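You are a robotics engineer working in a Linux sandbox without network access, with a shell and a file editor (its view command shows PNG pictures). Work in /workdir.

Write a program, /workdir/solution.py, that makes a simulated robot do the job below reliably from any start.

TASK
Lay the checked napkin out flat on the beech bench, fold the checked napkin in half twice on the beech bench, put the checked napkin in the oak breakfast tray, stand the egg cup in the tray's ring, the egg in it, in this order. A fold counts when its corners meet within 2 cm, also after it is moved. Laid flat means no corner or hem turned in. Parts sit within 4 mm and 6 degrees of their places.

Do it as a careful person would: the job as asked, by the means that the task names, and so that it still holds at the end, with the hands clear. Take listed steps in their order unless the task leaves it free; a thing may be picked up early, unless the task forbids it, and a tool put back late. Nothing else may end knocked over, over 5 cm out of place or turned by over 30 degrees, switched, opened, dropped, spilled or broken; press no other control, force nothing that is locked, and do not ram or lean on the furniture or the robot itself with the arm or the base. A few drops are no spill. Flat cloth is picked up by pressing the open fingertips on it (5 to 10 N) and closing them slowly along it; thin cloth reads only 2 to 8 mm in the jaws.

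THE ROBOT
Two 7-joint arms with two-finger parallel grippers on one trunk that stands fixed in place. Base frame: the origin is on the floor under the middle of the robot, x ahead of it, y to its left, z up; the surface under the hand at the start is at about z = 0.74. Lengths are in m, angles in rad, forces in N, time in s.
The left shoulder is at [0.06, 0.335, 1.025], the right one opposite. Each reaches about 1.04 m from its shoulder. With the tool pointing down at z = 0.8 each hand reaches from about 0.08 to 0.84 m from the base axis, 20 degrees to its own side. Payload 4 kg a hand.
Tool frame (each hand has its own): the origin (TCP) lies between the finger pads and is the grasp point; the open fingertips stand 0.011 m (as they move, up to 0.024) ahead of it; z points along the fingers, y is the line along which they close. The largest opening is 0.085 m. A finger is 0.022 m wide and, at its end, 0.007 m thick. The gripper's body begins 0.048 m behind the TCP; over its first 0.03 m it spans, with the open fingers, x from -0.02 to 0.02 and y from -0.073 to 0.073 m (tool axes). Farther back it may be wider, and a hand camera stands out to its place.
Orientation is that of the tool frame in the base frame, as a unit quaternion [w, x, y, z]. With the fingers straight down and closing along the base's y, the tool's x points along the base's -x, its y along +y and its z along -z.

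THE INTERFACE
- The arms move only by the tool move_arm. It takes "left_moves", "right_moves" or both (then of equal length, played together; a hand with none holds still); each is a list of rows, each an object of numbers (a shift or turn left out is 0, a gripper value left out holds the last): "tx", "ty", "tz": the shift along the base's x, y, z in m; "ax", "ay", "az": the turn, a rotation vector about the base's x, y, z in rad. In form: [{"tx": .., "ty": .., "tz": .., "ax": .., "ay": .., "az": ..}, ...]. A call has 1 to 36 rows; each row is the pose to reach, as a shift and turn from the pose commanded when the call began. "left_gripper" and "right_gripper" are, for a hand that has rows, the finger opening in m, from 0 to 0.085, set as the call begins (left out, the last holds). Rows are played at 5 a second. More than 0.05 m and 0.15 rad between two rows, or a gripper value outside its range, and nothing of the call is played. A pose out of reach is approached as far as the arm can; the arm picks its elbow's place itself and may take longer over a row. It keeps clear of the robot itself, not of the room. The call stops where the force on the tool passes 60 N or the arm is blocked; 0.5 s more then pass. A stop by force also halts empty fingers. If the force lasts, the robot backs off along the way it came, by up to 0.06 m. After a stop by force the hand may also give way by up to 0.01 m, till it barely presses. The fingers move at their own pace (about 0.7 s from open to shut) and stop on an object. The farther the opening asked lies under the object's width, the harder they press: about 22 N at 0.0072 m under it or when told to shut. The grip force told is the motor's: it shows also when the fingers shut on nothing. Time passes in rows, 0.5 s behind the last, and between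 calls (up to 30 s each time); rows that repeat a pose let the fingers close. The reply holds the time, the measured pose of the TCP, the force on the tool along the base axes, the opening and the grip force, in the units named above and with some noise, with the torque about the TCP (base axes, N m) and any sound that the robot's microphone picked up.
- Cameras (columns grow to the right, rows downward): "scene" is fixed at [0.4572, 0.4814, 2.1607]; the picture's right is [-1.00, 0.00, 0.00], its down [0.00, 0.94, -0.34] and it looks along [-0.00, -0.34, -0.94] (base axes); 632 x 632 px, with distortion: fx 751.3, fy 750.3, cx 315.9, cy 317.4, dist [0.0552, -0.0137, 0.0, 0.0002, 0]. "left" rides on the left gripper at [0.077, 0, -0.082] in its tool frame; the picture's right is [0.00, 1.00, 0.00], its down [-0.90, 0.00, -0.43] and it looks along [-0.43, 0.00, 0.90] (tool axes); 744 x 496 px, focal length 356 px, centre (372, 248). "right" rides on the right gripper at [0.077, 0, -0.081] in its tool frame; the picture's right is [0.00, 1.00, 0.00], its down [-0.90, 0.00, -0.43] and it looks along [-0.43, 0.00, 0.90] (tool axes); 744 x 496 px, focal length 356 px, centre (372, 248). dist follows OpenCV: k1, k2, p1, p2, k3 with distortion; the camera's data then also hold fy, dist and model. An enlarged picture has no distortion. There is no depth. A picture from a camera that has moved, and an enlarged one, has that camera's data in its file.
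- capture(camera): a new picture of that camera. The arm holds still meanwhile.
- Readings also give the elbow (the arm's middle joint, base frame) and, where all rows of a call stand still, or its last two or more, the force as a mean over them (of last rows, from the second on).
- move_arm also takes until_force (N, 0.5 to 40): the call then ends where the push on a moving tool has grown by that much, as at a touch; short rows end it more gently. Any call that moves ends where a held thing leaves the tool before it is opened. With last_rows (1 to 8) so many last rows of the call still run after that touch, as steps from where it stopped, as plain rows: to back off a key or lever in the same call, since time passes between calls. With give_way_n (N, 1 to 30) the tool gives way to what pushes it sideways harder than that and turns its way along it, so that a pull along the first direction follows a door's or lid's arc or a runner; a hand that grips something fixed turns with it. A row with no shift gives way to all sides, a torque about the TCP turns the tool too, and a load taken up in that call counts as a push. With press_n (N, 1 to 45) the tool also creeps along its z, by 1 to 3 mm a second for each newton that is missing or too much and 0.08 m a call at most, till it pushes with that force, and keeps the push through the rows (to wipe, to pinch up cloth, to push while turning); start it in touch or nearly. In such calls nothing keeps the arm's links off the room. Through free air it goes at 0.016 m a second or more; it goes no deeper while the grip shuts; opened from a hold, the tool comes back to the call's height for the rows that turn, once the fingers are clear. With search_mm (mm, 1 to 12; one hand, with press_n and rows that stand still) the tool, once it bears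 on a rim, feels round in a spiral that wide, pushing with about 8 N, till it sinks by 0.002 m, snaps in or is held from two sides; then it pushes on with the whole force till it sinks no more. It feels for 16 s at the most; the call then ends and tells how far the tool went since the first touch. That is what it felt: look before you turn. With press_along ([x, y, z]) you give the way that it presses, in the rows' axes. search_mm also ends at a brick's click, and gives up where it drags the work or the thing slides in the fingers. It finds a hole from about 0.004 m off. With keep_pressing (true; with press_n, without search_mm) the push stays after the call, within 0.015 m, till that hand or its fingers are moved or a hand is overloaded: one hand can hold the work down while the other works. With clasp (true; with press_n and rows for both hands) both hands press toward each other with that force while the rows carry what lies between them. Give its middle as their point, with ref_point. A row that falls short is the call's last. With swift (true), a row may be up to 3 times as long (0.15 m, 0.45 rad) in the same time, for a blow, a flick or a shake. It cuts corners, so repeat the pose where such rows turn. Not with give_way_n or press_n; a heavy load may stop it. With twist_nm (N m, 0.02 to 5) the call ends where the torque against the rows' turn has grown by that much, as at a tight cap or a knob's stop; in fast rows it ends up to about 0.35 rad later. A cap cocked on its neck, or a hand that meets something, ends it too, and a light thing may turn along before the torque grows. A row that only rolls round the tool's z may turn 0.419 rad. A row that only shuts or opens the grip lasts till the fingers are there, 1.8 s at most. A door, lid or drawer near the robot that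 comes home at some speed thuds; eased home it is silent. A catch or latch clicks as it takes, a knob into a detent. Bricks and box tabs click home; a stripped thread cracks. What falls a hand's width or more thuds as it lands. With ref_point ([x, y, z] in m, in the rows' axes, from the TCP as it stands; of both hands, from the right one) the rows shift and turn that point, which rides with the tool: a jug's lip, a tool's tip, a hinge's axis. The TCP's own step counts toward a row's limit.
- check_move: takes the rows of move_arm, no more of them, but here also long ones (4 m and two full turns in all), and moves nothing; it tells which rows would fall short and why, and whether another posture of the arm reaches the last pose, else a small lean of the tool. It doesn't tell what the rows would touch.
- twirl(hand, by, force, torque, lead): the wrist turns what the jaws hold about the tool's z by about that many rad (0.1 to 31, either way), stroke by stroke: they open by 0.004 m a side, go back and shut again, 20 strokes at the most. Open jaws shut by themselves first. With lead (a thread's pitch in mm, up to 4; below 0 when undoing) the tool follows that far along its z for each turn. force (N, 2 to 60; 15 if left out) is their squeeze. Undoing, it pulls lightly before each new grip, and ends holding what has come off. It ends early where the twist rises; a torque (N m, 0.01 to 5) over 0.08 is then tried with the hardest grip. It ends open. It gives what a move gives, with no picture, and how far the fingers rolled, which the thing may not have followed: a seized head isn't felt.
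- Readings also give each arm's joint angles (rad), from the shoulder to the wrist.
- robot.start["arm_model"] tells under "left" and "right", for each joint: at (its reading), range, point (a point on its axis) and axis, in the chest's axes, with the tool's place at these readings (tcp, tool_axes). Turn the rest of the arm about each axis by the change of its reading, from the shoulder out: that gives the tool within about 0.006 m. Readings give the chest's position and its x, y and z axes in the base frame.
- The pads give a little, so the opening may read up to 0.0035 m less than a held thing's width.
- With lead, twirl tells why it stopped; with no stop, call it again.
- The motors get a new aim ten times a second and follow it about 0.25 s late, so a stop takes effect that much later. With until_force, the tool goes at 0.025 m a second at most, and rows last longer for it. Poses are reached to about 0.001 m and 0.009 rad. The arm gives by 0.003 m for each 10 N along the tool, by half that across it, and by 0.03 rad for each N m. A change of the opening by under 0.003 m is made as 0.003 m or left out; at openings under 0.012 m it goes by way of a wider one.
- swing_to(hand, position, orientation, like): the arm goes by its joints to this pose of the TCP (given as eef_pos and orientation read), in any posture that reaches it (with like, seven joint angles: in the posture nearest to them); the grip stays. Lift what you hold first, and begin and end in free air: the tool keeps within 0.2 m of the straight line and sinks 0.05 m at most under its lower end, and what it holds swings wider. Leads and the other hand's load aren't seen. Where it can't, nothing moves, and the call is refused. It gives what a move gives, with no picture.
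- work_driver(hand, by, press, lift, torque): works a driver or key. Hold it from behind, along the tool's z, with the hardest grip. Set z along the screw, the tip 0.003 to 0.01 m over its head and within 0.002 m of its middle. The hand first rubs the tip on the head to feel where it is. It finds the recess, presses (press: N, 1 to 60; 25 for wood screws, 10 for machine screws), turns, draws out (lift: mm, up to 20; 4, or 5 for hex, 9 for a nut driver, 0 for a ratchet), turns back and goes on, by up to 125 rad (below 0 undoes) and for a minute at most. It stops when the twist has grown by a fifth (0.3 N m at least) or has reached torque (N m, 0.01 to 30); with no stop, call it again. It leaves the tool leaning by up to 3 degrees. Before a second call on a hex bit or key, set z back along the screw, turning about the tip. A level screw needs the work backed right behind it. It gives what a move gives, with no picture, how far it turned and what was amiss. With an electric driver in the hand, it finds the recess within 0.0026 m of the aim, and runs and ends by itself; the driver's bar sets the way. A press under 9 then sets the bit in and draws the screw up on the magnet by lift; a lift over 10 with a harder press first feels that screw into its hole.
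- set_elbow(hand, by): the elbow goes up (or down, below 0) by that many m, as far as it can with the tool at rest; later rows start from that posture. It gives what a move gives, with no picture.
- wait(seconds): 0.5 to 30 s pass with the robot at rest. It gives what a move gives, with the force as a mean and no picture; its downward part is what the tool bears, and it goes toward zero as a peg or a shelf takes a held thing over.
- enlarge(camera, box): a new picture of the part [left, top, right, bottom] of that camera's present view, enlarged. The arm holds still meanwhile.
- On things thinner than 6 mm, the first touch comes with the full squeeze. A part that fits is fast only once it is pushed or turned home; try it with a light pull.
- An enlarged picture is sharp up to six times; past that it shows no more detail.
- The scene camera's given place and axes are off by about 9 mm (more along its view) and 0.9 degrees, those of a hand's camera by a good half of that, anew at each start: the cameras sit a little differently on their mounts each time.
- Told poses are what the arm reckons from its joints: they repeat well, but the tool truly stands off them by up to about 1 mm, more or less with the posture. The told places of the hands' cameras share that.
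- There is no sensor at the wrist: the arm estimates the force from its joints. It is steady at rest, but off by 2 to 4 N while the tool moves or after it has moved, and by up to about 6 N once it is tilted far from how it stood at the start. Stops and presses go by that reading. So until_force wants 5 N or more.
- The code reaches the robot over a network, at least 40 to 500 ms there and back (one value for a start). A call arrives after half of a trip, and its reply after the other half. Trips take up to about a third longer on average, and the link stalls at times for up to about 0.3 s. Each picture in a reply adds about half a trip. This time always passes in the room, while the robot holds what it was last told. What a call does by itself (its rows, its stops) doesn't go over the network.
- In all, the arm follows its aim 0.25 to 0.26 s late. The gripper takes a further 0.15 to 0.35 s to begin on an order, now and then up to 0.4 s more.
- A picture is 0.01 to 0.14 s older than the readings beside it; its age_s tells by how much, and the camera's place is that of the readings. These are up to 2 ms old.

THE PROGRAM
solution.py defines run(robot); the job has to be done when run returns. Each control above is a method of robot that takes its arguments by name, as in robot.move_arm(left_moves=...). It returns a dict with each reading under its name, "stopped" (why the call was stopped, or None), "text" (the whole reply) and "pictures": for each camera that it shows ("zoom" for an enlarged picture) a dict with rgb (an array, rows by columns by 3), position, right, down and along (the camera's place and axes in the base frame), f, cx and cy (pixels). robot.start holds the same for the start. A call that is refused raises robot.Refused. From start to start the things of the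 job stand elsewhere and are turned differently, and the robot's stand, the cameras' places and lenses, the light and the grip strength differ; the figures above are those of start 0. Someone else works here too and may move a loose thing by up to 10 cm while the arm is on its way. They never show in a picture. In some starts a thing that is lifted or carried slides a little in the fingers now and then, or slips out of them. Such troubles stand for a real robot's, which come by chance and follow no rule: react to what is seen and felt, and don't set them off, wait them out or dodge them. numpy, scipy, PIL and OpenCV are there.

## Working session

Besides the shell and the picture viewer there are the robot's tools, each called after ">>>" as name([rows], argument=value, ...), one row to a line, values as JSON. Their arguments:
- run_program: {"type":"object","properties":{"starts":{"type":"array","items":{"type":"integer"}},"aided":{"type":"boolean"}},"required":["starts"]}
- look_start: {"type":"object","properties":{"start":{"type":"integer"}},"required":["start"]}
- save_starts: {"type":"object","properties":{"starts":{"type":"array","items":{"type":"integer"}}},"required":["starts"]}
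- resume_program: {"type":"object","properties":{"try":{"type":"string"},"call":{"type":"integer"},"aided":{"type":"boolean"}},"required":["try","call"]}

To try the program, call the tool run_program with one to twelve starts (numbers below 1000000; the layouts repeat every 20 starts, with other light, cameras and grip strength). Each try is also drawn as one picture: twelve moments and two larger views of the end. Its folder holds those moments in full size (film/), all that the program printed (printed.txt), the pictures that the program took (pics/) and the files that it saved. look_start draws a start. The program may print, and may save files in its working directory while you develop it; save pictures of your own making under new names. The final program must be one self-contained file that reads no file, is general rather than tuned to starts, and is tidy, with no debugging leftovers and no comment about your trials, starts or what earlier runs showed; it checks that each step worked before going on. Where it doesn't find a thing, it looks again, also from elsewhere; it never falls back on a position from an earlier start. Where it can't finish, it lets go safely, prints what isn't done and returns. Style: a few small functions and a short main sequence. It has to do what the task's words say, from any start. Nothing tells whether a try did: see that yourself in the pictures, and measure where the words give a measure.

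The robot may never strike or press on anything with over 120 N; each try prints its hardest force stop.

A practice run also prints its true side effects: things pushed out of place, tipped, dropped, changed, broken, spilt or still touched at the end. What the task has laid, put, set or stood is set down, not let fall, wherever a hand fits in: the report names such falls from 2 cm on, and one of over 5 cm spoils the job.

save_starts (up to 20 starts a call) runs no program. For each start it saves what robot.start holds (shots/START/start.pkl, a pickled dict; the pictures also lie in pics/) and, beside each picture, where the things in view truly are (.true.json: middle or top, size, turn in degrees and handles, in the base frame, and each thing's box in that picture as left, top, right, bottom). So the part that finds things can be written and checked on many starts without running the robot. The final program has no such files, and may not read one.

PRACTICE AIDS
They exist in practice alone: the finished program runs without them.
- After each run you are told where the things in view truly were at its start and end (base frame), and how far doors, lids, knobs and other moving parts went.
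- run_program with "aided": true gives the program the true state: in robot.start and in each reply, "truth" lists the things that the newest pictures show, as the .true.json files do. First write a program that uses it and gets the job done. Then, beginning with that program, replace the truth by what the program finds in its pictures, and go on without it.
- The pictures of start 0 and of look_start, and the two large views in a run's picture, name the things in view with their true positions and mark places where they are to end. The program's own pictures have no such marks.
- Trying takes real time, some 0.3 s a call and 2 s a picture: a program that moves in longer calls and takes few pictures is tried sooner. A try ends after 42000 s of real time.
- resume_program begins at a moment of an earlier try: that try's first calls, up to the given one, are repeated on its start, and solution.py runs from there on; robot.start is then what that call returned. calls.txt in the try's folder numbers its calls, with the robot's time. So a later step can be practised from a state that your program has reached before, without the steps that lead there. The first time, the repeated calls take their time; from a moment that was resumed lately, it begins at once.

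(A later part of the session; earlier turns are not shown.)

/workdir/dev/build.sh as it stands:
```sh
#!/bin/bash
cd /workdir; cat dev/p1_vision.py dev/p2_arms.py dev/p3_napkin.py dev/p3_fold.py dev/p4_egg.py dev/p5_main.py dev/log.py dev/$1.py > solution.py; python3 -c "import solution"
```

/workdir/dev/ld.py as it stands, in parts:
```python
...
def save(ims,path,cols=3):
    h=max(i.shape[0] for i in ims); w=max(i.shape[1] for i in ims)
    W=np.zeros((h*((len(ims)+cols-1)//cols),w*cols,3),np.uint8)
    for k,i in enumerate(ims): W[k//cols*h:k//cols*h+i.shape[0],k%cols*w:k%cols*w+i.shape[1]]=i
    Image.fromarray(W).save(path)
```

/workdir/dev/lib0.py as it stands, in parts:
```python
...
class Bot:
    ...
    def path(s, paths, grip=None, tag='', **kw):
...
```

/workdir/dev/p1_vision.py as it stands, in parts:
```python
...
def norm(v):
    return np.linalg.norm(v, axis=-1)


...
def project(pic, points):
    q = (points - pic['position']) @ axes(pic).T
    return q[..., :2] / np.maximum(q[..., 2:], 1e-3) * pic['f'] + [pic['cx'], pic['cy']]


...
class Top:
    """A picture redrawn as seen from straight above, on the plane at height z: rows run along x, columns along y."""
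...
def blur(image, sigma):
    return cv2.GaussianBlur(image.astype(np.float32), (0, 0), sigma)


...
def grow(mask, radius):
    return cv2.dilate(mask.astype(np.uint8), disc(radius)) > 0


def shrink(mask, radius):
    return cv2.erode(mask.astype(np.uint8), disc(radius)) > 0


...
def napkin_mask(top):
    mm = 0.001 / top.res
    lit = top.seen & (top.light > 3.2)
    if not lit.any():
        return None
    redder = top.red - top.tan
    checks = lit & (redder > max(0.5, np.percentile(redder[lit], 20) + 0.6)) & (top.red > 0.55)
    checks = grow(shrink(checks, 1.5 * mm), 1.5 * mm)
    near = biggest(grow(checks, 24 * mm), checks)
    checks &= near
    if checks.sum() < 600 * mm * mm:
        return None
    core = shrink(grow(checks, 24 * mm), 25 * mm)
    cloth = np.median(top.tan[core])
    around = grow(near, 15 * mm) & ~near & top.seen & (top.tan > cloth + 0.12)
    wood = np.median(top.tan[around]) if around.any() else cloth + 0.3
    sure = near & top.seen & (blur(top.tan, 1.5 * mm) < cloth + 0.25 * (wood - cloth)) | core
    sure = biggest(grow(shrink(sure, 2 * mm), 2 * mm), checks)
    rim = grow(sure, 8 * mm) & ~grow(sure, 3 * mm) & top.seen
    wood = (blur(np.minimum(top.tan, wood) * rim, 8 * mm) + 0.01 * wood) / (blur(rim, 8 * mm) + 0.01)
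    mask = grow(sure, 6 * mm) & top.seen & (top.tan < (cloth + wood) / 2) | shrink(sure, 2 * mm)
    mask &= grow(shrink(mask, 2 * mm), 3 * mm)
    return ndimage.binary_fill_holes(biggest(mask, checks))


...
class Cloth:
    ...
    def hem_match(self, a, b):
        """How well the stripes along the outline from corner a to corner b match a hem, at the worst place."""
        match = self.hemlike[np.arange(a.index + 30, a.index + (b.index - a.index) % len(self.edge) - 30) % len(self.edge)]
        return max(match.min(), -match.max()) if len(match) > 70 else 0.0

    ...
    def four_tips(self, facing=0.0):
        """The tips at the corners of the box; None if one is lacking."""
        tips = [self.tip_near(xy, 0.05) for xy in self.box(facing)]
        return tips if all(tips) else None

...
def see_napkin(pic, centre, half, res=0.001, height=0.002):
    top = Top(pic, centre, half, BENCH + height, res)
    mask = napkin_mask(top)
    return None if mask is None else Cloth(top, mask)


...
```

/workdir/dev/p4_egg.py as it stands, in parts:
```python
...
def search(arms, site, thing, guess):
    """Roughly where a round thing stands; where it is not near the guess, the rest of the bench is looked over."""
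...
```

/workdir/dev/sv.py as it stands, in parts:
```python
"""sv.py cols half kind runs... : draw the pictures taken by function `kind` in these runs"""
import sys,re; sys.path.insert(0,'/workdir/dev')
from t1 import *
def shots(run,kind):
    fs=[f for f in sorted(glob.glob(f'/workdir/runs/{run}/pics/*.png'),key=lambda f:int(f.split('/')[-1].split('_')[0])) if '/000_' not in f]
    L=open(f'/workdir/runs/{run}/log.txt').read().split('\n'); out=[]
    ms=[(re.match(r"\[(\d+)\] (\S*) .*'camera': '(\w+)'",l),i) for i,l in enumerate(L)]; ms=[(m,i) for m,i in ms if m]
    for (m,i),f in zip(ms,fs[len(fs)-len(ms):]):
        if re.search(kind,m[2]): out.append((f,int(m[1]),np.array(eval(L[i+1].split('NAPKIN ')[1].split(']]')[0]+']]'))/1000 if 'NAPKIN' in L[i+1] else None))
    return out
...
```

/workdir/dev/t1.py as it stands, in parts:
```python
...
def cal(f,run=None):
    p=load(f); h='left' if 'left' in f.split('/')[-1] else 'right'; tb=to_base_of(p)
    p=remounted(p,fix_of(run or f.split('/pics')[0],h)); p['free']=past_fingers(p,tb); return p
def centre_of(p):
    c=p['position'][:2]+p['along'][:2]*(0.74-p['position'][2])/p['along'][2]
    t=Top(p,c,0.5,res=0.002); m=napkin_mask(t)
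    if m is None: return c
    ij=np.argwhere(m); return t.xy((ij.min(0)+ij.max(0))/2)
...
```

View /tmp/a.png

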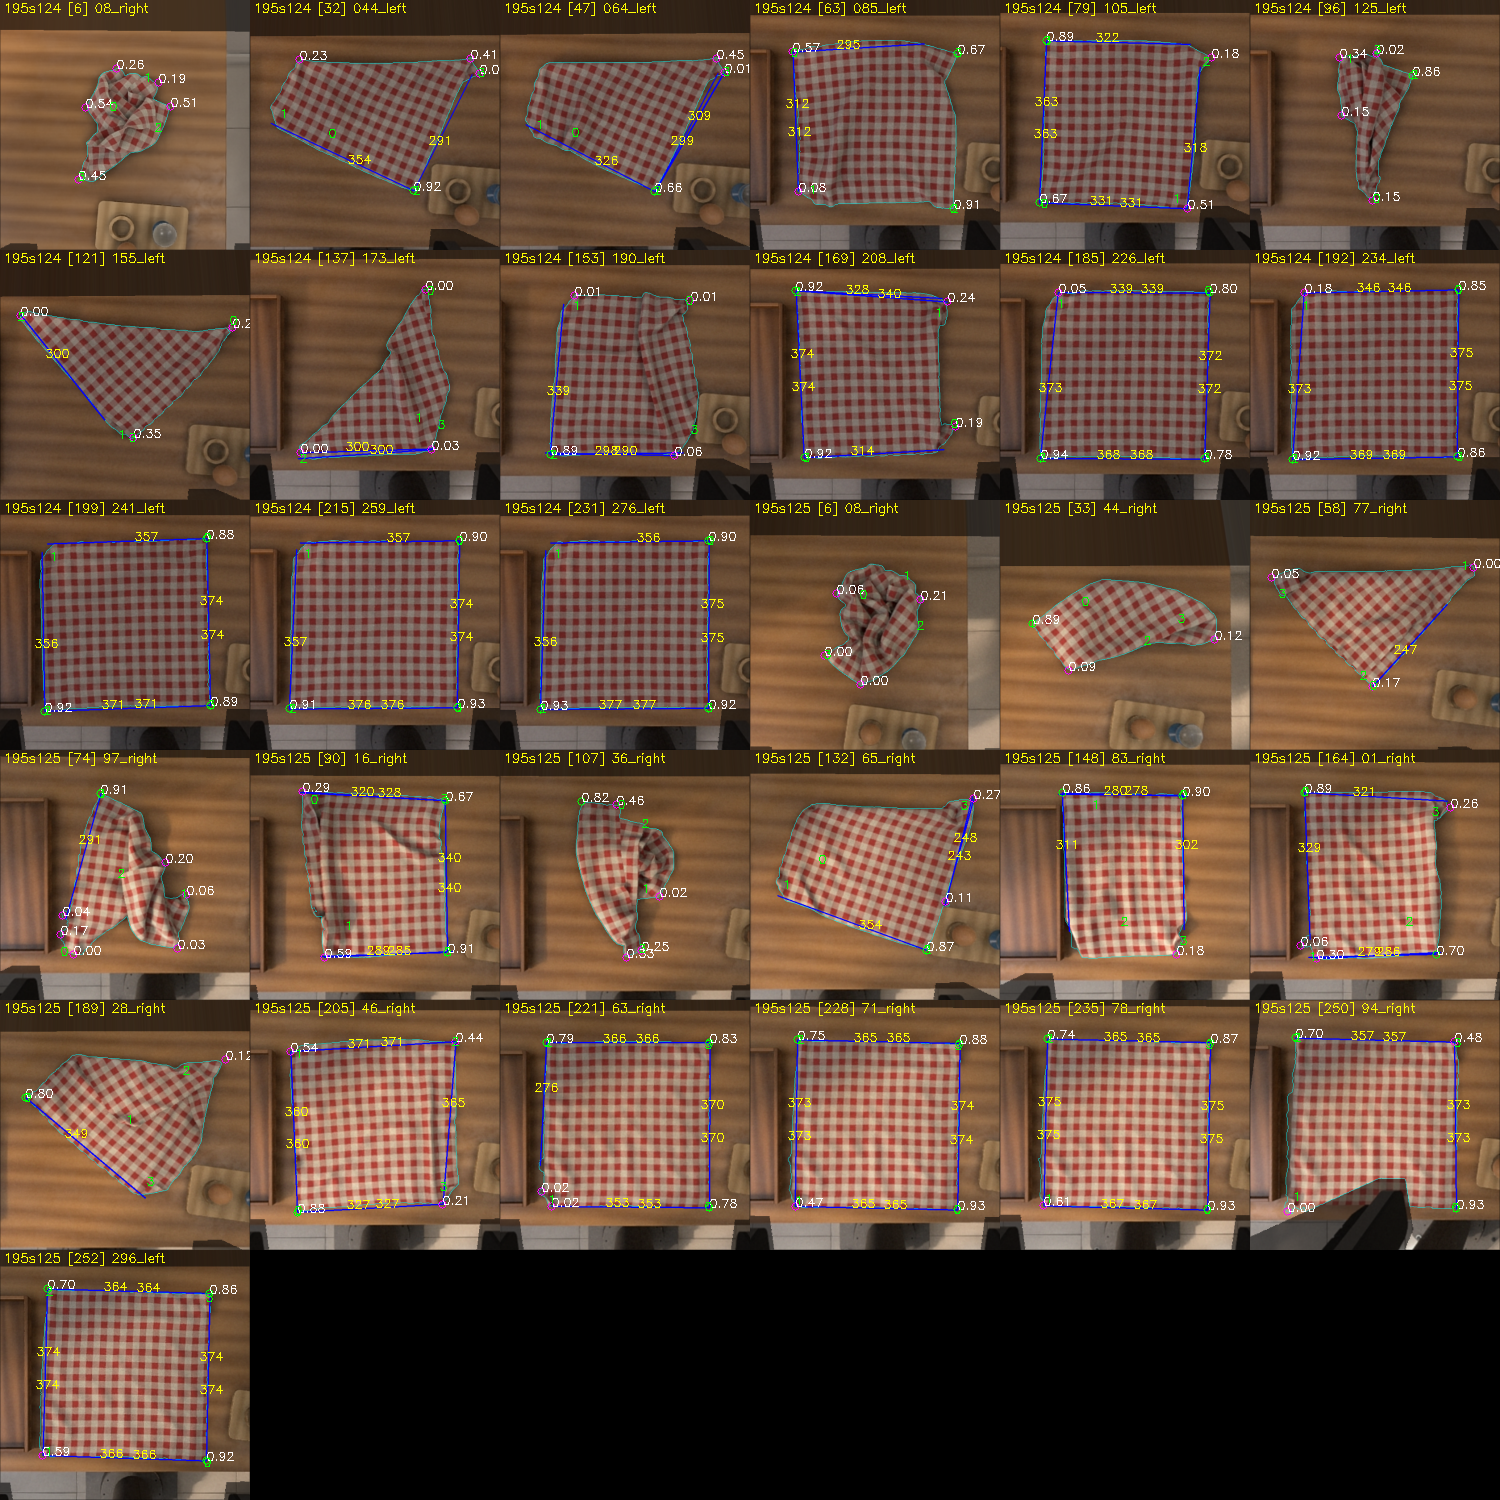

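```bash
cd /workdir; cat > dev/g.sh <<'E'
#!/bin/bash
# g.sh run from to : compact log
awk -v a=$2 -v b=$3 '/^\[/{n=substr($1,2)+0} n>=a&&n<=b' /workdir/runs/$1/log.txt | sed -E "s/ real=[0-9]+//; s/\{[^}]*\}//; s/ F\[[^]]*\]//g; s/ g[0-9.]+//g; s/\['stops so far: 1'\]//; s/, / /g; s/([0-9]\.[0-9]{3})[0-9]/\1/g" | cut -c1-${4:-210}
E
chmod +x dev/g.sh; dev/g.sh 195_start124 86 87 330; dev/g.sh 195_start125 97 98 330; dev/g.sh 195_start124 185 231 | grep NAPKIN;  dev/g.sh 195_start120 93 125 | grep -B1 NAPKIN | grep -v "^--"; python3 - <<'E'
import sys; sys.path.insert(0,'/workdir/dev')
from sv import *
ims=[]
def crop(run,kind,n,xy,half,gain=1.6,mask=False):
    for f,m,K in shots(run,kind):
        if m==n:
            p=cal(f); xy=K[xy][:2] if isinstance(xy,int) else xy
            t=Top(p,xy,half,res=half/185); im=np.clip(t.rgb*gain,0,255).astype(np.uint8)
            if mask:
                c=see_napkin(p,xy,0.13); cv2.polylines(im,[((c.edge-t.origin)/t.res)[:,::-1].round().astype(np.int32)],True,(0,255,255),1)
            im=np.ascontiguousarray(im[::-1,::-1]); cv2.putText(im,f'{run} {n}',(3,12),0,0.45,(255,255,0),1); ims.append(cv2.resize(im,(370,370)))
for n in (169,185,199,231): crop('195_start124','survey',n,1,0.06)
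crop('195_start125','survey',235,1,0.07,1.2)
for f,m,K in shots('195_start125','close_look|near_view'): crop('195_start125','close_look|near_view',m,(K[1,:2]+K[2,:2])/2 if 'left' in f else (K[0,:2]+K[3,:2])/2,0.13,1.1,True)
crop('195_start120','survey',125,np.array([0.543,0.317]),0.14,1.2)
save(ims,'/tmp/a.png',4)
E
```

```text
[86] pinch>lift>go t=206.6   l [0.636 0.241 0.789] o0.002 q7 0.777 | r [0.380 0.249 0.788] o0.002 q7 -2.52
      NAPKIN [[371 269 756] [338 -27 746] [653 -97 741] [641 260 749]] 0.82 0.777
[87] hang_flat>drape>go t=210.3  stopped in row 11 (left hand): the arm was blocked (arm near the other arm); the commanded l [0.713 0.123 1.017] o0.002 q7 1.368 | r [0.504 0.269 1.013] o0.002 q7 -3.06['left hand out of reach approached as far as the arm can: row 11 (row 11: the arm would meet the other arm; short by 0.01 m and 
      NAPKIN [[526 290 986] [425 191 741] [651 -56 741] [741 133 986]] 0.46 1.009
[97] pinch>lift>go t=236.6   l [0.424 -0.145 0.787] o0.001 q7 -2.367 | r [0.661 -0.138 0.788] o0.001 q7 0.592
      NAPKIN [[715 135 741] [434 57 741] [418 -159 750] [679 -153 741]] 0.72 0.778
[98] hang_flat>drape>go t=240.0  stopped in row 9 (left hand): the arm was blocked (arm near the other arm); the commanded  l [0.500 -0.143 0.972] o0.001 q7 -2.772 | r [0.708 -0.044 0.972] o0.001 q7 0.988['left hand out of reach approached as far as the arm can: row 9 (row 9: the arm would meet the other arm; short by 0.014 m an
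      NAPKIN [[719 151 741] [457 -2 741] [506 -160 936] [739 -50 928]] 0.55 0.964
      NAPKIN [[696 -61 749] [667 269 741] [323 312 741] [322 -56 742]] 0.97 0.752
      NAPKIN [[696 -61 749] [667 269 741] [323 312 741] [322 -56 742]] 0.97 0.752
      NAPKIN [[696 -64 743] [662 268 741] [323 312 741] [322 -56 742]] 0.97 0.753
      NAPKIN [[696 -64 740] [662 268 740] [323 312 741] [322 -56 742]] 0.97 0.753
      NAPKIN [[701 -55 740] [666 296 740] [322 314 741] [328 -56 743]] 0.99 0.747
      NAPKIN [[702 -54 743] [666 287 741] [322 314 741] [328 -56 743]] 0.99 0.749
      NAPKIN [[702 -54 743] [666 287 741] [322 314 741] [328 -56 743]] 0.99 0.749
      NAPKIN [[702 -54 743] [666 287 741] [322 314 741] [328 -56 743]] 0.99 0.749
      NAPKIN [[702 -54 743] [666 287 741] [322 314 741] [328 -56 743]] 0.99 0.749
      NAPKIN [[702 -54 744] [666 287 741] [322 314 741] [328 -56 743]] 0.99 0.749
      NAPKIN [[702 -54 740] [666 287 740] [322 314 741] [328 -56 743]] 0.99 0.749
      NAPKIN [[703 -48 740] [669 306 740] [322 316 741] [335 -53 743]] 0.98 0.752
      NAPKIN [[709 -43 743] [667 299 741] [322 316 741] [335 -53 743]] 0.98 0.75
      NAPKIN [[709 -43 743] [667 299 741] [322 316 741] [335 -53 743]] 0.98 0.75
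      NAPKIN [[709 -43 743] [667 299 741] [322 316 741] [335 -53 743]] 0.98 0.75
      NAPKIN [[709 -43 743] [667 299 741] [322 316 741] [335 -53 743]] 0.98 0.75
      NAPKIN [[709 -43 743] [667 299 741] [322 316 741] [335 -53 743]] 0.98 0.75
      NAPKIN [[709 -43 743] [667 299 741] [322 315 740] [335 -53 740]] 0.97 0.75
      NAPKIN [[709 -44 743] [667 299 741] [324 303 740] [336 -39 740]] 0.96 0.754
      NAPKIN [[709 -44 742] [667 299 741] [325 290 740] [336 -26 740]] 0.94 0.756
      NAPKIN [[708 -45 742] [667 299 741] [327 279 740] [336 -16 741]] 0.93 0.756
      NAPKIN [[705 -46 741] [666 298 741] [326 272 755] [335 -9 752]] 0.9 0.782
      NAPKIN [[793 -58 826] [762 282 838] [785 273 1115] [785 -14 1115]] 0.16 1.153
      NAPKIN [[722 -65 743] [697 273 741] [365 268 748] [366 -11 747]] 0.89 0.774
      NAPKIN [[700 -67 741] [677 277 741] [336 255 740] [337 4 741]] 0.87 0.758
      NAPKIN [[700 -67 741] [677 277 741] [337 255 740] [337 4 741]] 0.87 0.758
      NAPKIN [[701 -66 742] [677 277 741] [330 286 740] [332 -27 741]] 0.92 0.754
      NAPKIN [[700 -59 743] [670 280 741] [322 321 740] [327 -56 741]] 0.98 0.75
      NAPKIN [[700 -59 743] [670 280 741] [323 317 741] [326 -56 743]] 0.98 0.75
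      NAPKIN [[700 -59 743] [670 280 741] [323 317 741] [326 -56 743]] 0.98 0.75
      NAPKIN [[700 -59 743] [670 280 741] [323 317 741] [326 -56 743]] 0.98 0.75
      NAPKIN [[700 -59 743] [670 280 741] [323 317 741] [326 -56 743]] 0.98 0.75
      NAPKIN [[700 -59 743] [670 280 741] [323 317 741] [326 -56 743]] 0.98 0.75
      NAPKIN [[700 -59 743] [670 280 741] [323 317 740] [327 -55 742]] 0.98 0.75
      NAPKIN [[700 -59 743] [670 280 741] [325 302 740] [329 -36 741]] 0.96 0.756
      NAPKIN [[700 -59 743] [669 280 741] [327 290 740] [329 -29 741]] 0.95 0.756
      NAPKIN [[699 -60 742] [669 281 741] [327 281 740] [331 -19 741]] 0.93 0.756
      NAPKIN [[698 -60 742] [667 282 741] [327 275 755] [330 -12 754]] 0.92 0.782
      NAPKIN [[793 -57 823] [772 285 842] [784 277 1116] [784 -18 1115]] 0.14 1.154
      NAPKIN [[730 -63 743] [693 276 741] [366 269 746] [366 -15 746]] 0.9 0.774
      NAPKIN [[703 -67 741] [678 278 741] [337 257 741] [338 -1 741]] 0.88 0.757
      NAPKIN [[703 -67 741] [678 278 741] [337 257 740] [338 0 740]] 0.88 0.757
      NAPKIN [[704 -65 742] [678 278 741] [331 288 740] [333 -29 740]] 0.93 0.754
      NAPKIN [[702 -59 743] [672 280 741] [324 319 740] [328 -57 740]] 1.0 0.75
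      NAPKIN [[702 -59 743] [672 280 741] [325 317 741] [328 -57 744]] 1.0 0.75
      NAPKIN [[702 -59 743] [672 280 741] [325 317 741] [328 -57 744]] 1.0 0.75
      NAPKIN [[702 -59 743] [672 280 741] [325 317 741] [328 -57 744]] 1.0 0.75
[93] see_strip>look_at>look t=228.0   
      NAPKIN [[449 -157 743] [452 206 773] [453 206 771] [452 -159 741]] 0.49 0.773
[94] fold_again>travel>go t=232.0   l [0.433 0.196 0.843] o0.085 q7 -0.649 | r [0.452 -0.161 0.873] o0.084 q7 -0.627
      NAPKIN [[449 -157 743] [452 206 773] [453 206 771] [452 -159 741]] 0.49 0.773
[95] serve_napkin>fold_again>look t=232.0   
      NAPKIN [[449 -157 743] [452 206 773] [453 206 771] [452 -159 741]] 0.49 0.773
[96] fold_again>near_view>look t=232.0   
      NAPKIN [[449 -157 743] [452 206 773] [453 206 771] [452 -159 741]] 0.49 0.773
[97] clamp_end>travel>go t=236.4   l [0.483 0.242 0.832] o0.040 q7 0.347 | r [0.42 -0.481 1.044] o0.04 q7 0.335
      NAPKIN [[449 -157 743] [452 206 773] [453 206 771] [452 -159 741]] 0.49 0.773
[98] fold_again>clamp_end>go t=239.1   l [0.483 0.206 0.781] o0.040 q7 0.377 | r [0.42 -0.480 1.044] o0.04 q7 0.333
      NAPKIN [[449 -157 743] [452 206 773] [453 206 771] [452 -159 741]] 0.49 0.773
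[99] fold_again>clamp_end>go t=240.5   l [0.483 0.207 0.785] o0.002 q7 0.38 | r [0.420 -0.480 1.044] o0.04 q7 0.333
      NAPKIN [[449 -157 743] [452 198 779] [458 203 769] [452 -159 741]] 0.48 0.785
[100] fold_again>roll_over>go t=246.2   l [0.482 -0.141 0.791] o0.002 q7 -0.965 | r [0.420 -0.480 1.044] o0.04 q7 0.333
      NAPKIN [[449 -158 742] [451 -140 778] [457 -127 781] [453 -160 741]] 0.24 0.781
[101] roll_over>near_view>look t=246.2   
      NAPKIN [[449 -158 742] [451 -141 778] [457 -127 781] [453 -160 741]] 0.24 0.781
[102] fold_again>roll_over>go t=247.8   l [0.482 -0.144 0.791] o0.002 q7 -0.967 | r [0.420 -0.480 1.044] o0.04 q7 0.333
      NAPKIN [[450 -159 742] [451 -144 778] [457 -131 781] [453 -160 741]] 0.25 0.781
[103] roll_over>stroke_off>still t=249.4   l [0.482 -0.144 0.792] o0.012 q7 -0.967 | r [0.420 -0.480 1.044] o0.04 q7 0.333
      NAPKIN [[449 -159 742] [457 -151 777] [456 -146 778] [453 -160 741]] 0.25 0.778
[104] roll_over>stroke_off>go t=251.8   l [0.481 -0.189 0.842] o0.012 q7 -0.976 | r [0.420 -0.480 1.044] o0.04 q7 0.333
      NAPKIN [[449 -159 741] [451 -171 741] [450 -163 743] [453 -160 741]] 0.26 0.76
[105] fold_again>travel>go t=256.5   l [0.419 0.479 1.043] o0.085 q7 0.401 | r [0.420 -0.480 1.044] o0.04 q7 0.333
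      NAPKIN [[449 -159 741] [451 -171 741] [450 -163 743] [453 -160 741]] 0.26 0.76
[106] fold_again>travel>go t=260.9   l [0.419 0.479 1.043] o0.085 q7 0.401 | r [0.452 -0.161 0.873] o0.085 q7 -0.628
      NAPKIN [[449 -159 741] [451 -171 741] [450 -163 743] [453 -160 741]] 0.26 0.76
[107] fold_again>near_view>look t=260.9   
      NAPKIN [[449 -159 741] [451 -171 741] [450 -163 743] [453 -160 741]] 0.26 0.76
[108] look_at>travel>go t=264.0   l [0.420 0.480 1.043] o0.085 q7 0.419 | r [0.466 -0.072 1.023] o0.085 q7 -0.895
      NAPKIN [[449 -159 741] [451 -171 741] [450 -163 743] [453 -160 741]] 0.26 0.76
[109] survey>look_at>look t=264.0   
      NAPKIN [[449 -159 741] [451 -171 741] [450 -163 743] [453 -160 741]] 0.26 0.76
[110] look_at>travel>go t=268.1   l [0.428 0.317 1.083] o0.085 q7 -0.037 | r [0.420 -0.48 1.043] o0.085 q7 0.391
      NAPKIN [[449 -159 741] [451 -171 741] [450 -163 743] [453 -160 741]] 0.26 0.76
[111] locate>look_at>look t=268.1   
      NAPKIN [[449 -159 741] [451 -171 741] [450 -163 743] [453 -160 741]] 0.26 0.76
[112] close_look>travel>go t=272.1   l [0.540 0.022 0.877] o0.085 q7 -0.744 | r [0.420 -0.479 1.043] o0.085 q7 0.389
      NAPKIN [[449 -159 741] [451 -171 741] [450 -163 743] [453 -160 741]] 0.26 0.76
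[113] close_look>near_view>look t=272.1   
      NAPKIN [[449 -159 741] [451 -171 741] [450 -163 743] [453 -160 741]] 0.26 0.76
[114] pinch>travel>go t=275.4   l [0.540 0.009 0.798] o0.031 q7 -0.771 | r [0.420 -0.479 1.043] o0.085 q7 0.389
      NAPKIN [[449 -159 741] [451 -171 741] [450 -163 743] [453 -160 741]] 0.26 0.76
[115] carry>pinch>go t=276.4   l [0.541 0.008 0.768] o0.031 q7 -0.784 | r [0.420 -0.479 1.043] o0.085 q7 0.389
      NAPKIN [[449 -159 741] [451 -171 741] [450 -163 743] [453 -160 741]] 0.26 0.759
[116] pinch>shut>still t=278.1   l [0.541 0.007 0.765] o0.032 q7 -0.784 | r [0.420 -0.479 1.043] o0.085 q7 0.389
      NAPKIN [[449 -159 741] [451 -171 741] [450 -163 743] [453 -160 741]] 0.26 0.759
[117] carry>pinch>shut t=279.4   l [0.542 0.005 0.766] o0.021 q7 -0.791 | r [0.420 -0.479 1.043] o0.085 q7 0.389
      NAPKIN [[449 -158 741] [451 -169 741] [450 -162 743] [452 -160 741]] 0.25 0.759
[118] carry>pinch>shut t=281.1   l [0.542 0.006 0.766] o0.011 q7 -0.789 | r [0.420 -0.479 1.043] o0.085 q7 0.389
      NAPKIN [[450 -153 741] [451 -164 741] [446 -151 743] [453 -155 741]] 0.25 0.768
[119] carry>pinch>shut t=286.9   l [0.543 0.008 0.766] o0.004 q7 -0.787 | r [0.420 -0.479 1.043] o0.085 q7 0.389
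      NAPKIN [[450 -153 741] [451 -164 741] [436 -137 744] [453 -155 741]] 0.25 0.784
[120] pinch>lift>go t=287.9   l [0.540 0.007 0.772] o0.003 q7 -0.785 | r [0.420 -0.479 1.043] o0.085 q7 0.389
      NAPKIN [[450 -154 741] [451 -164 741] [435 -136 743] [453 -155 741]] 0.25 0.782
[121] put_in_tray>carry>go t=292.5   l [0.542 0.400 0.779] o0.004 q7 0.094 | r [0.420 -0.479 1.043] o0.085 q7 0.389
      NAPKIN [[459 222 747] [458 217 748] [437 250 747] [461 221 747]] 0.25 0.787
[122] carry>stroke_off>still t=294.2   l [0.542 0.400 0.779] o0.016 q7 0.096 | r [0.420 -0.479 1.043] o0.085 q7 0.389
      NAPKIN [[459 222 747] [458 217 748] [437 249 747] [461 221 747]] 0.27 0.77
[123] carry>stroke_off>go t=296.3   l [0.543 0.422 0.859] o0.016 q7 0.145 | r [0.420 -0.479 1.043] o0.085 q7 0.389
      NAPKIN [[459 222 747] [458 217 748] [437 249 747] [461 221 747]] 0.27 0.765
[124] look_at>travel>go t=299.0   l [0.465 0.314 1.022] o0.085 q7 -0.131 | r [0.420 -0.48 1.044] o0.085 q7 0.398
      NAPKIN [[459 222 747] [458 217 748] [437 249 747] [461 221 747]] 0.27 0.765
[125] survey>look_at>look t=299.0   
      NAPKIN [[459 222 747] [458 217 748] [437 249 747] [461 221 747]] 0.27 0.765
```

View /tmp/a.png

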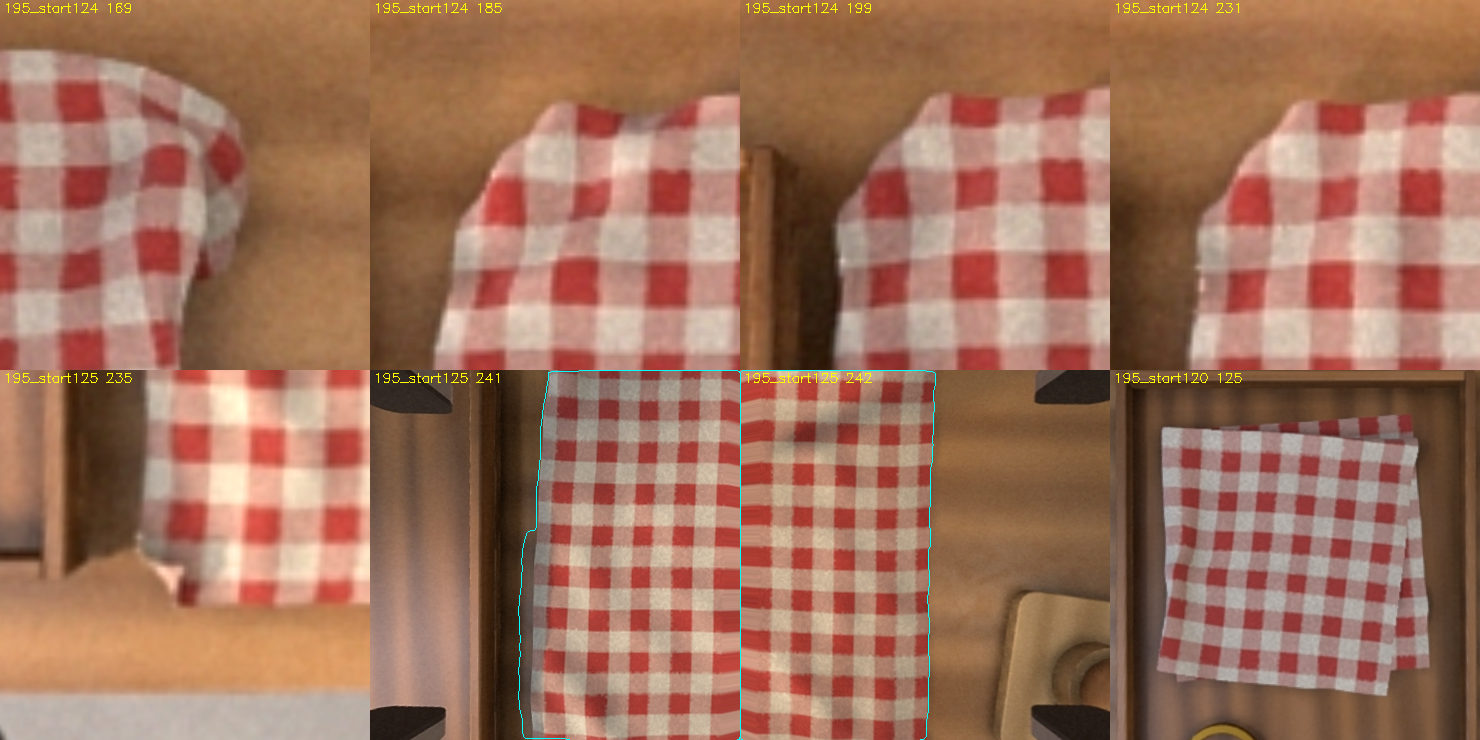

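```bash
cd /workdir; cat > dev/t9.py <<'E'
import sys,re; sys.path.insert(0,'/workdir/dev')
from sv import *
mm=lambda v: str((np.array(v)*1000).round().astype(int).tolist()).replace(', ',' ')
for run in sys.argv[1:]:
    L=open(f'/workdir/runs/{run}/log.txt').read().split('\n'); P=open(f'/workdir/runs/{run}/printed.txt').read()
    def K(i): 
        while 'NAPKIN' not in L[i]: i+=1
        return np.array(eval(L[i].split('NAPKIN ')[1].split(']]')[0]+']]'))
    for i,l in enumerate(L):
        if 'see_strip>look_at>look' in l: k0=K(i); top=np.argsort(-k0[:,1])[:2]; top=top[np.argsort(k0[top,2])]; bot=[j for j in range(4) if j not in top]
        if 'fold_again>near_view>look' in l and 'fold_again>travel' in L[i-2] and 'fold_again>travel' in L[i-4]:
            k=K(i); b=k[bot].mean(0); e=[j for j in range(i,len(L)) if 'carry>stroke_off>go' in L[j]]; ke=K(e[0]) if e else k*0
            s=[j for j in range(i,len(L)) if 'carry>pinch>shut' in L[j]]
            print(run,'rim',(k0[top[1]]-k0[top[0]])[:2],'bot',(k[bot[0]]-k[bot[1]])[:2],'outer',(b-k[top[0]])[:2].round(),'inner',(b-k[top[1]])[:2].round(),'max',norm(k[:,None]-k).max().round(),'| tray',norm(ke[:,None]-ke).max().round(),re.findall(r'(?:jut|pred|lap) (-?\d+)',P)[:3],[re.search(r' o([\d.]+)',L[j])[1] for j in s[2:3]])
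E
python3 dev/t9.py 195_start12{0,1,2,3,6,7} 181_start89 182_start114 183_start100 184_start80 190_start114 191_start89 157_start100 158_start80 151_start89; dev/g.sh 195_start120 116 120 | grep -v NAP; grep -h "^\[11[6-9]\]" runs/195_start120/log.txt | grep -o "F\[[^]]*\]" | sed -n '1p;3p;5p;7p'
```

```text
195_start120 rim [-1  0] bot [-4  1] outer [1. 4.] inner [ 0. 12.] max 12.0 | tray 38.0 ['10', '7', '11'] ['0.0044']
195_start121 rim [-5  1] bot [-1  4] outer [2. 7.] inner [6. 9.] max 13.0 | tray 9.0 ['13', '1', '9'] ['0.0031']
195_start122 rim [-2  1] bot [-1 -2] outer [4. 6.] inner [6. 8.] max 11.0 | tray 7.0 ['16', '0', '9'] ['0.0032']
195_start123 rim [-1 -2] bot [-2  2] outer [ 4. 12.] inner [ 5. 16.] max 17.0 | tray 8.0 ['14', '1', '16'] ['0.0031']
195_start126 rim [-2 -5] bot [1 1] outer [ 4. 14.] inner [ 6. 14.] max 17.0 | tray 12.0 ['11', '-4', '15'] ['0.0029']
195_start127 rim [-2  1] bot [-2  6] outer [2. 8.] inner [ 3. 10.] max 13.0 | tray 8.0 ['12', '-1', '9'] ['0.0033']
190_start114 rim [-3  4] bot [0 1] outer [ 0. 10.] inner [ 1. 18.] max 18.0 | tray 6.0 ['17', '5', '17'] ['0.0035']
191_start89 rim [-4  1] bot [0 0] outer [0. 8.] inner [ 2. 11.] max 11.0 | tray 5.0 ['15', '0', '12'] ['0.0032']
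[116] pinch>shut>still t=278.1   l [0.541 0.007 0.765] o0.032 q7 -0.784 | r [0.420 -0.479 1.043] o0.085 q7 0.389
[117] carry>pinch>shut t=279.4   l [0.542 0.005 0.766] o0.021 q7 -0.791 | r [0.420 -0.479 1.043] o0.085 q7 0.389
[118] carry>pinch>shut t=281.1   l [0.542 0.006 0.766] o0.011 q7 -0.789 | r [0.420 -0.479 1.043] o0.085 q7 0.389
[119] carry>pinch>shut t=286.9   l [0.543 0.008 0.766] o0.004 q7 -0.787 | r [0.420 -0.479 1.043] o0.085 q7 0.389
[120] pinch>lift>go t=287.9   l [0.540 0.007 0.772] o0.003 q7 -0.785 | r [0.420 -0.479 1.043] o0.085 q7 0.389
F[-2.3, 0.0, 7.6]
F[-1.7, -2.7, 8.6]
F[-2.6, -0.6, 9.7]
F[-0.9, 0.9, 9.1]
```

```bash
cd /workdir; cp dev/p1_vision.py dev/p1_v1.py; python3 - <<'E'
s=open('dev/p1_vision.py').read()
s=s.replace('''    mask &= grow(shrink(mask, 2 * mm), 3 * mm)
''','''    white, red = np.percentile(redder[core], (10, 90))
    bright = top.light * blur(core, 12 * mm) > blur((top.light - 0.12) * core, 12 * mm)
    plain = grow(shrink(mask & (bright | (redder > white + 0.2 * (red - white))), mm), mm)
    mask &= shrink(grow(plain, 12 * mm), 11 * mm)
    mask &= grow(shrink(mask, 2 * mm), 3 * mm)
''')
open('dev/p1_vision.py','w').write(s)
E
cat > dev/t10.py <<'E'
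import sys; sys.path.insert(0,'/workdir/dev')
from sv import *
import p1_v1 as O, p1_vision as N
ims=[]; rows=[]
for run in sys.argv[2:]:
    for f,n,K in shots(run,sys.argv[1]):
        p=cal(f); half=0.28 if 'survey' in sys.argv[1] else 0.13
        c0=centre_of(p) if half>0.2 else p['position'][:2]+p['along'][:2]*(0.74-p['position'][2])/p['along'][2]
        a,b=O.see_napkin(p,c0,half),N.see_napkin(p,c0,half)
        if not a or not b: continue
        d=(a.mask&~b.mask); depth=ndimage.distance_transform_edt(~b.mask)[d].max() if d.any() else 0
        if depth>4:
            t=a.top; im=np.clip(t.rgb*1.2,0,255).astype(np.uint8)
            for c,col in ((a,(0,0,255)),(b,(0,255,255))): cv2.polylines(im,[((c.edge-t.origin)/t.res)[:,::-1].round().astype(np.int32)],True,col,1)
            im=cv2.resize(np.ascontiguousarray(im[::-1,::-1]),(370,370),interpolation=cv2.INTER_AREA); cv2.putText(im,f'{run} {n} {depth:.0f}',(3,12),0,0.45,(255,255,0),1); ims.append((depth,im))
        rows.append(depth)
print(len(rows),len(ims),np.percentile(rows,[50,75,90]))
save([im for d,im in sorted(ims,key=lambda x:-x[0])[:12]],'/tmp/a.png',4)
E
time python3 dev/t10.py survey 195_start12{0,1,2,3,4,5,6,7} 184_start80
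```

```text
81 9 [1. 2. 7.]
real	0m26.271s
user	0m25.733s
sys	0m0.842s
```

View /tmp/a.png

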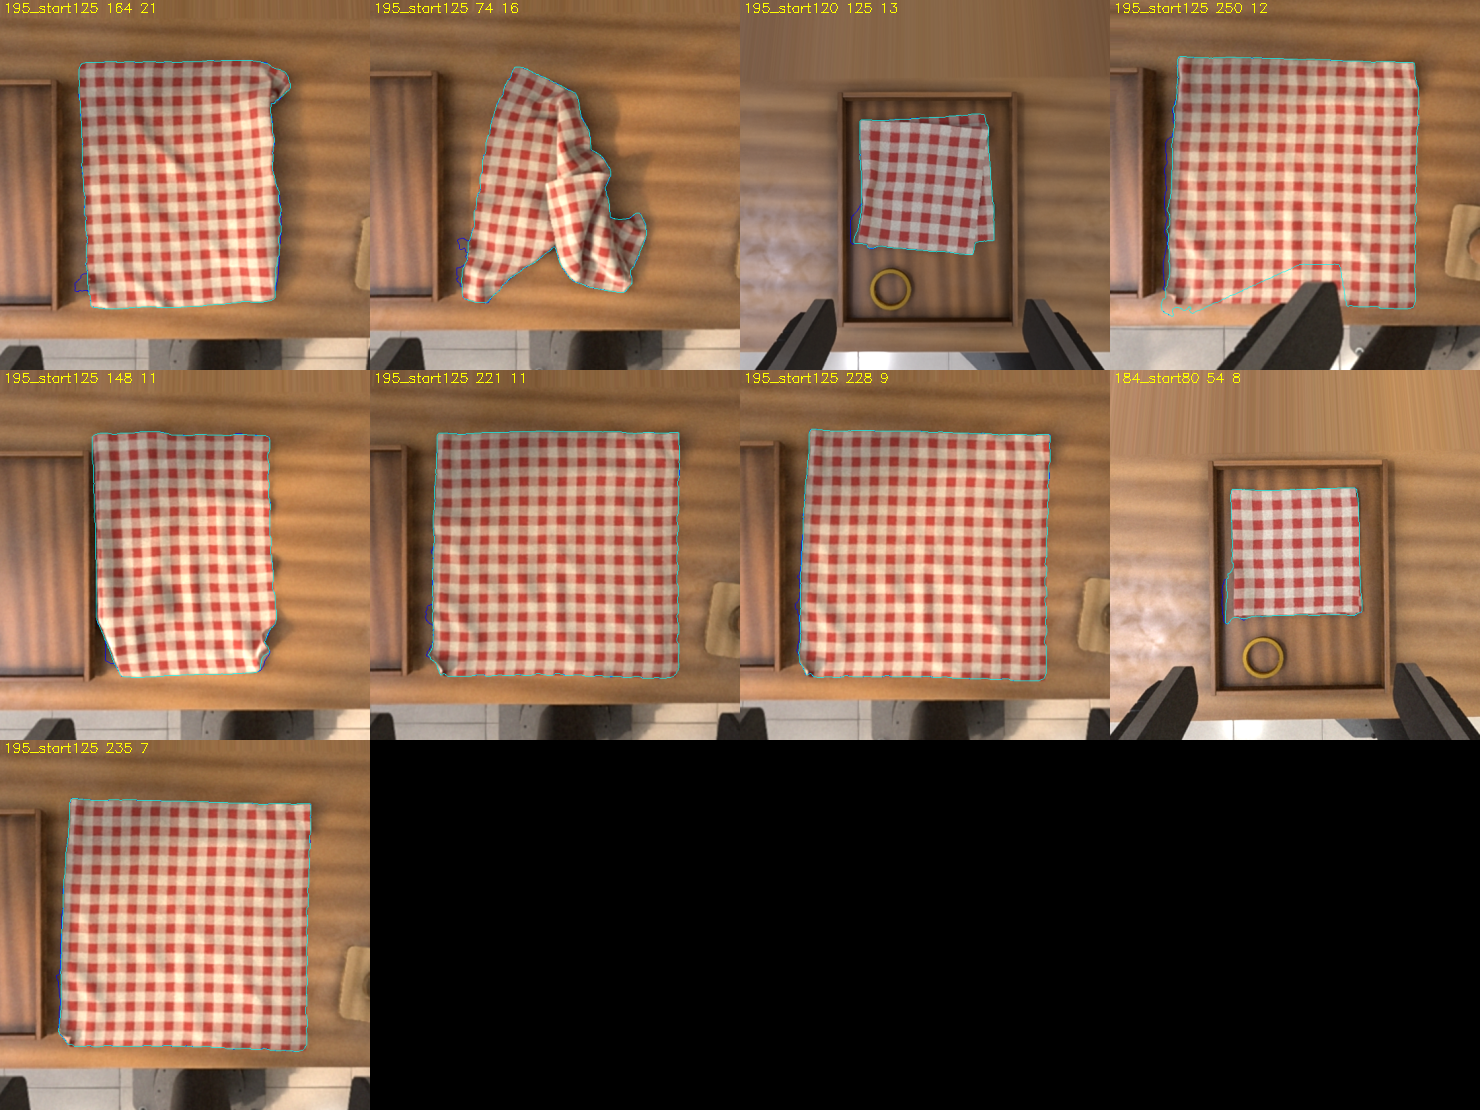

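```bash
cd /workdir; cat > dev/t11.py <<'E'
import sys; sys.path.insert(0,'/workdir/dev')
from sv import *
rows=[]
for run in sys.argv[1:]:
    for f,n,K in shots(run,'survey'):
        if K is None or norm(K-np.roll(K,1,0)).min()<0.32: continue
        p=cal(f); c=see_napkin(p,centre_of(p),0.3); tips=c.four_tips()
        if not tips or not c.whole: continue
        for t in tips:
            j=np.argmin(norm(K[:,:2]-t.xy)); sides=norm(K[j,:2]-K[[(j+1)%4,j-1],:2])
            rows.append((run[-3:]+'/'+str(n),norm(c.edge-t.xy).min()*1000,t.match,(0.374-sides).mean()*1000,(K[j,2]-0.74)*1000, t.back@t.ahead))
rows.sort(key=lambda r:r[3])
print(len(rows))
print('clean gap', np.percentile([r[1] for r in rows if r[3]<4],[50,90,100]).round(1), 'match', np.percentile([r[2] for r in rows if r[3]<4],[0,5,50]).round(2), 'cos', np.percentile([abs(r[5]) for r in rows if r[3]<4],[50,90,100]).round(2))
print(' | '.join(f'{r[0]} lack{r[3]:.0f} z{r[4]:.0f} gap{r[1]:.1f} m{r[2]:.2f} c{r[5]:.2f}' for r in rows if r[3]>=6 and r[2]>0.5 or r[3]<6 and (r[1]>3.5 or r[2]<0.66)))
E
python3 dev/t11.py 195_start12{0,1,2,3,4,5,6,7} 19{2,3,4}_start89 184_start80 183_start100; python3 dev/t10.py 'close_look|near_view' 195_start12{0,1,2,3,5,6,7}
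```

```text
136
clean gap [1.5 5.2 6.1] match [0.61 0.75 0.87] cos [0.03 0.09 0.15]
t89/21 lack-2 z2 gap4.2 m0.88 c0.03 | t89/5 lack-1 z2 gap5.7 m0.82 c0.05 | t89/5 lack-1 z2 gap5.7 m0.85 c0.05 | t89/5 lack-1 z2 gap5.9 m0.86 c0.04 | 121/54 lack-0 z2 gap4.4 m0.83 c0.02 | 127/55 lack0 z1 gap1.3 m0.62 c0.06 | 100/5 lack0 z3 gap4.9 m0.84 c0.08 | 121/54 lack0 z1 gap3.6 m0.84 c0.09 | 120/73 lack1 z2 gap5.1 m0.89 c0.04 | 122/54 lack1 z1 gap6.1 m0.84 c0.09 | 127/55 lack2 z3 gap5.4 m0.89 c0.01 | 127/48 lack2 z1 gap1.4 m0.61 c0.05 | t89/21 lack2 z3 gap5.4 m0.79 c-0.02 | 121/47 lack3 z1 gap4.0 m0.72 c0.12 | t80/5 lack4 z1 gap6.1 m0.82 c0.17 | t89/37 lack4 z3 gap5.7 m0.86 c0.02 | 120/66 lack5 z1 gap3.9 m0.82 c-0.09 | t89/53 lack5 z2 gap5.0 m0.89 c0.04 | 126/70 lack6 z8 gap7.4 m0.80 c0.20 | 123/64 lack6 z1 gap1.8 m0.82 c-0.07 | t89/69 lack6 z1 gap0.8 m0.93 c-0.16 | t89/69 lack6 z3 gap3.9 m0.84 c0.00 | t89/69 lack6 z1 gap3.3 m0.91 c0.02 | 122/47 lack6 z3 gap1.1 m0.68 c-0.12 | t89/37 lack7 z2 gap4.7 m0.75 c0.03 | t80/5 lack7 z1 gap3.5 m0.69 c-0.02 | 122/47 lack7 z1 gap1.2 m0.95 c0.01 | 126/63 lack7 z8 gap7.0 m0.81 c0.16 | 122/47 lack7 z1 gap5.3 m0.81 c-0.06 | 127/48 lack7 z3 gap5.1 m0.81 c-0.04 | t89/21 lack8 z2 gap1.9 m0.65 c-0.35 | 122/47 lack8 z1 gap0.3 m0.90 c-0.14 | 121/47 lack8 z2 gap4.3 m0.69 c-0.13 | 126/63 lack8 z1 gap1.3 m0.87 c0.01 | t89/37 lack8 z1 gap1.1 m0.95 c-0.04 | t89/51 lack9 z1 gap1.4 m0.75 c-0.29 | t89/53 lack9 z1 gap1.9 m0.91 c-0.01 | t80/5 lack9 z1 gap1.7 m0.62 c-0.09 | t89/53 lack9 z3 gap5.0 m0.83 c-0.01 | t89/53 lack10 z2 gap1.4 m0.93 c-0.11 | 125/235 lack11 z18 gap0.6 m0.88 c-0.01 | 125/252 lack11 z18 gap0.3 m0.86 c-0.00 | 123/64 lack11 z12 gap5.8 m0.75 c0.24 | 120/66 lack12 z1 gap0.7 m0.95 c0.00 | t89/35 lack12 z3 gap2.9 m0.73 c-0.05 | 125/228 lack12 z18 gap0.9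 m0.88 c-0.01 | t89/51 lack12 z1 gap0.0 m0.93 c-0.16 | 125/221 lack12 z20 gap0.6 m0.83 c-0.03 | 125/235 lack13 z1 gap5.4 m0.93 c0.02 | 125/252 lack13 z1 gap5.1 m0.92 c0.02 | 125/228 lack14 z1 gap5.4 m0.93 c0.01 | t89/35 lack14 z3 gap1.7 m0.74 c-0.33 | 120/66 lack14 z2 gap0.5 m0.65 c-0.04 | 124/192 lack16 z3 gap5.0 m0.85 c0.15 | t89/35 lack16 z1 gap1.4 m0.88 c-0.30 | 125/228 lack16 z4 gap3.2 m0.75 c0.07 | 125/235 lack16 z4 gap2.6 m0.74 c0.05 | 125/252 lack16 z4 gap2.4 m0.70 c0.06 | 124/192 lack16 z1 gap2.1 m0.92 c0.01 | 124/185 lack17 z1 gap1.9 m0.94 c0.03 | 125/228 lack17 z19 gap2.3 m0.62 c-0.35 | 125/221 lack17 z1 gap6.2 m0.78 c-0.05 | 125/221 lack18 z3 gap2.6 m0.79 c0.04 | 125/235 lack18 z11 gap6.7 m0.70 c-0.22 | 124/185 lack21 z9 gap3.1 m0.80 c0.03 | 125/205 lack23 z20 gap4.5 m0.54 c-0.41 | t89/65 lack25 z1 gap0.5 m0.87 c-0.34 | 125/205 lack33 z1 gap6.0 m0.88 c0.16
38 8 [ 0.          2.         11.18954678]
```

```bash
cd /workdir; cat > dev/t12.py <<'E'
import sys; sys.path.insert(0,'/workdir/dev')
from sv import *
import p1_v1 as O
rows=[]; ims=[]
for run in sys.argv[1:]:
    for f,n,K in shots(run,'survey'):
        if K is None or norm(K-np.roll(K,1,0)).min()<0.345: continue
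        p=cal(f); c0=centre_of(p); c=see_napkin(p,c0,0.3); tips=c.four_tips(); o=O.see_napkin(p,c0,0.3)
        if not tips or not c.whole: continue
        xy=np.array([t.xy for t in tips]); s=norm(xy-np.roll(xy,1,0))
        print(f'{run[-3:]}/{n} true {norm(K-np.roll(K,1,0)).min()*1000:.0f} z{K[:,2].max()*1000-740:.0f} seen {s.min()*1000:.0f} m{min(t.match for t in tips):.2f} c{max(abs(t.back@t.ahead) for t in tips):.2f} h{min(c.hem_match(a,b) for a,b in zip(tips,tips[1:]+tips[:1])):.2f} gap{max(norm(c.edge-t.xy).min() for t in tips)*1000:.0f}/{max(norm(o.edge-t.xy).min() for t in tips)*1000:.0f}')
        if (run[-3:],n) in (('125',235),('126',70),('123',64),('121',54)):
            for t in tips:
                T=Top(p,t.xy+0.01*(t.back+t.ahead),0.04,res=0.00043); im=np.clip(T.rgb*1.3,0,255).astype(np.uint8); cv2.polylines(im,[((c.edge-T.origin)/T.res)[:,::-1].round().astype(np.int32)],True,(0,255,255),1)
                ims.append(cv2.resize(np.ascontiguousarray(im[::-1,::-1]),(186,186)))
save(ims,'/tmp/a.png',8)
E
python3 dev/t12.py 195_start12{0,1,2,3,4,5,6,7} 19{2,3,4}_start89 184_start80 183_start100
```

```text
120/66 true 349 z2 seen 347 m0.65 c0.11 h0.85 gap4/4
120/73 true 372 z2 seen 370 m0.77 c0.09 h0.89 gap5/5
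121/47 true 365 z2 seen 365 m0.35 c0.13 h-0.75 gap4/4
121/54 true 372 z2 seen 373 m0.83 c0.09 h0.74 gap4/4
122/47 true 361 z3 seen 360 m0.68 c0.14 h0.70 gap5/5
122/54 true 370 z2 seen 370 m0.75 c0.10 h0.79 gap6/6
123/64 true 360 z12 seen 362 m0.75 c0.24 h0.71 gap6/6
125/221 true 350 z20 seen 356 m0.11 c0.58 h0.64 gap6/6
125/228 true 354 z19 seen 365 m0.62 c0.35 h0.65 gap5/5
125/235 true 354 z18 seen 365 m0.70 c0.22 h0.64 gap7/7
125/252 true 354 z18 seen 358 m0.14 c0.50 h0.66 gap5/5
126/63 true 362 z8 seen 364 m0.81 c0.16 h0.79 gap7/7
126/70 true 364 z8 seen 372 m0.80 c0.20 h0.60 gap7/7
127/48 true 363 z3 seen 360 m0.45 c0.15 h0.42 gap5/5
127/55 true 370 z3 seen 369 m0.62 c0.06 h0.72 gap5/5
t89/5 true 372 z3 seen 370 m0.77 c0.05 h0.80 gap6/6
t89/21 true 370 z3 seen 371 m0.77 c0.07 h0.80 gap5/5
t89/37 true 365 z3 seen 366 m0.79 c0.11 h0.83 gap6/6
t89/53 true 356 z3 seen 356 m0.76 c0.11 h0.31 gap5/5
t89/69 true 367 z3 seen 367 m0.25 c0.21 h0.40 gap4/4
t89/5 true 372 z3 seen 370 m0.76 c0.05 h0.80 gap6/6
t89/21 true 373 z2 seen 371 m0.80 c0.07 h0.83 gap4/4
t89/37 true 357 z2 seen 358 m0.23 c0.36 h0.80 gap5/5
t89/53 true 360 z2 seen 362 m0.18 c0.31 h-0.97 gap5/5
t89/5 true 372 z3 seen 370 m0.76 c0.04 h0.79 gap6/6
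t89/21 true 364 z2 seen 361 m0.65 c0.35 h0.75 gap3/3
t89/35 true 355 z3 seen 351 m0.20 c0.45 h-0.22 gap3/3
t89/51 true 353 z3 seen 350 m0.28 c0.31 h0.04 gap1/1
t80/5 true 364 z3 seen 365 m0.62 c0.17 h0.77 gap6/6
100/5 true 370 z3 seen 369 m0.82 c0.09 h0.80 gap5/5
```

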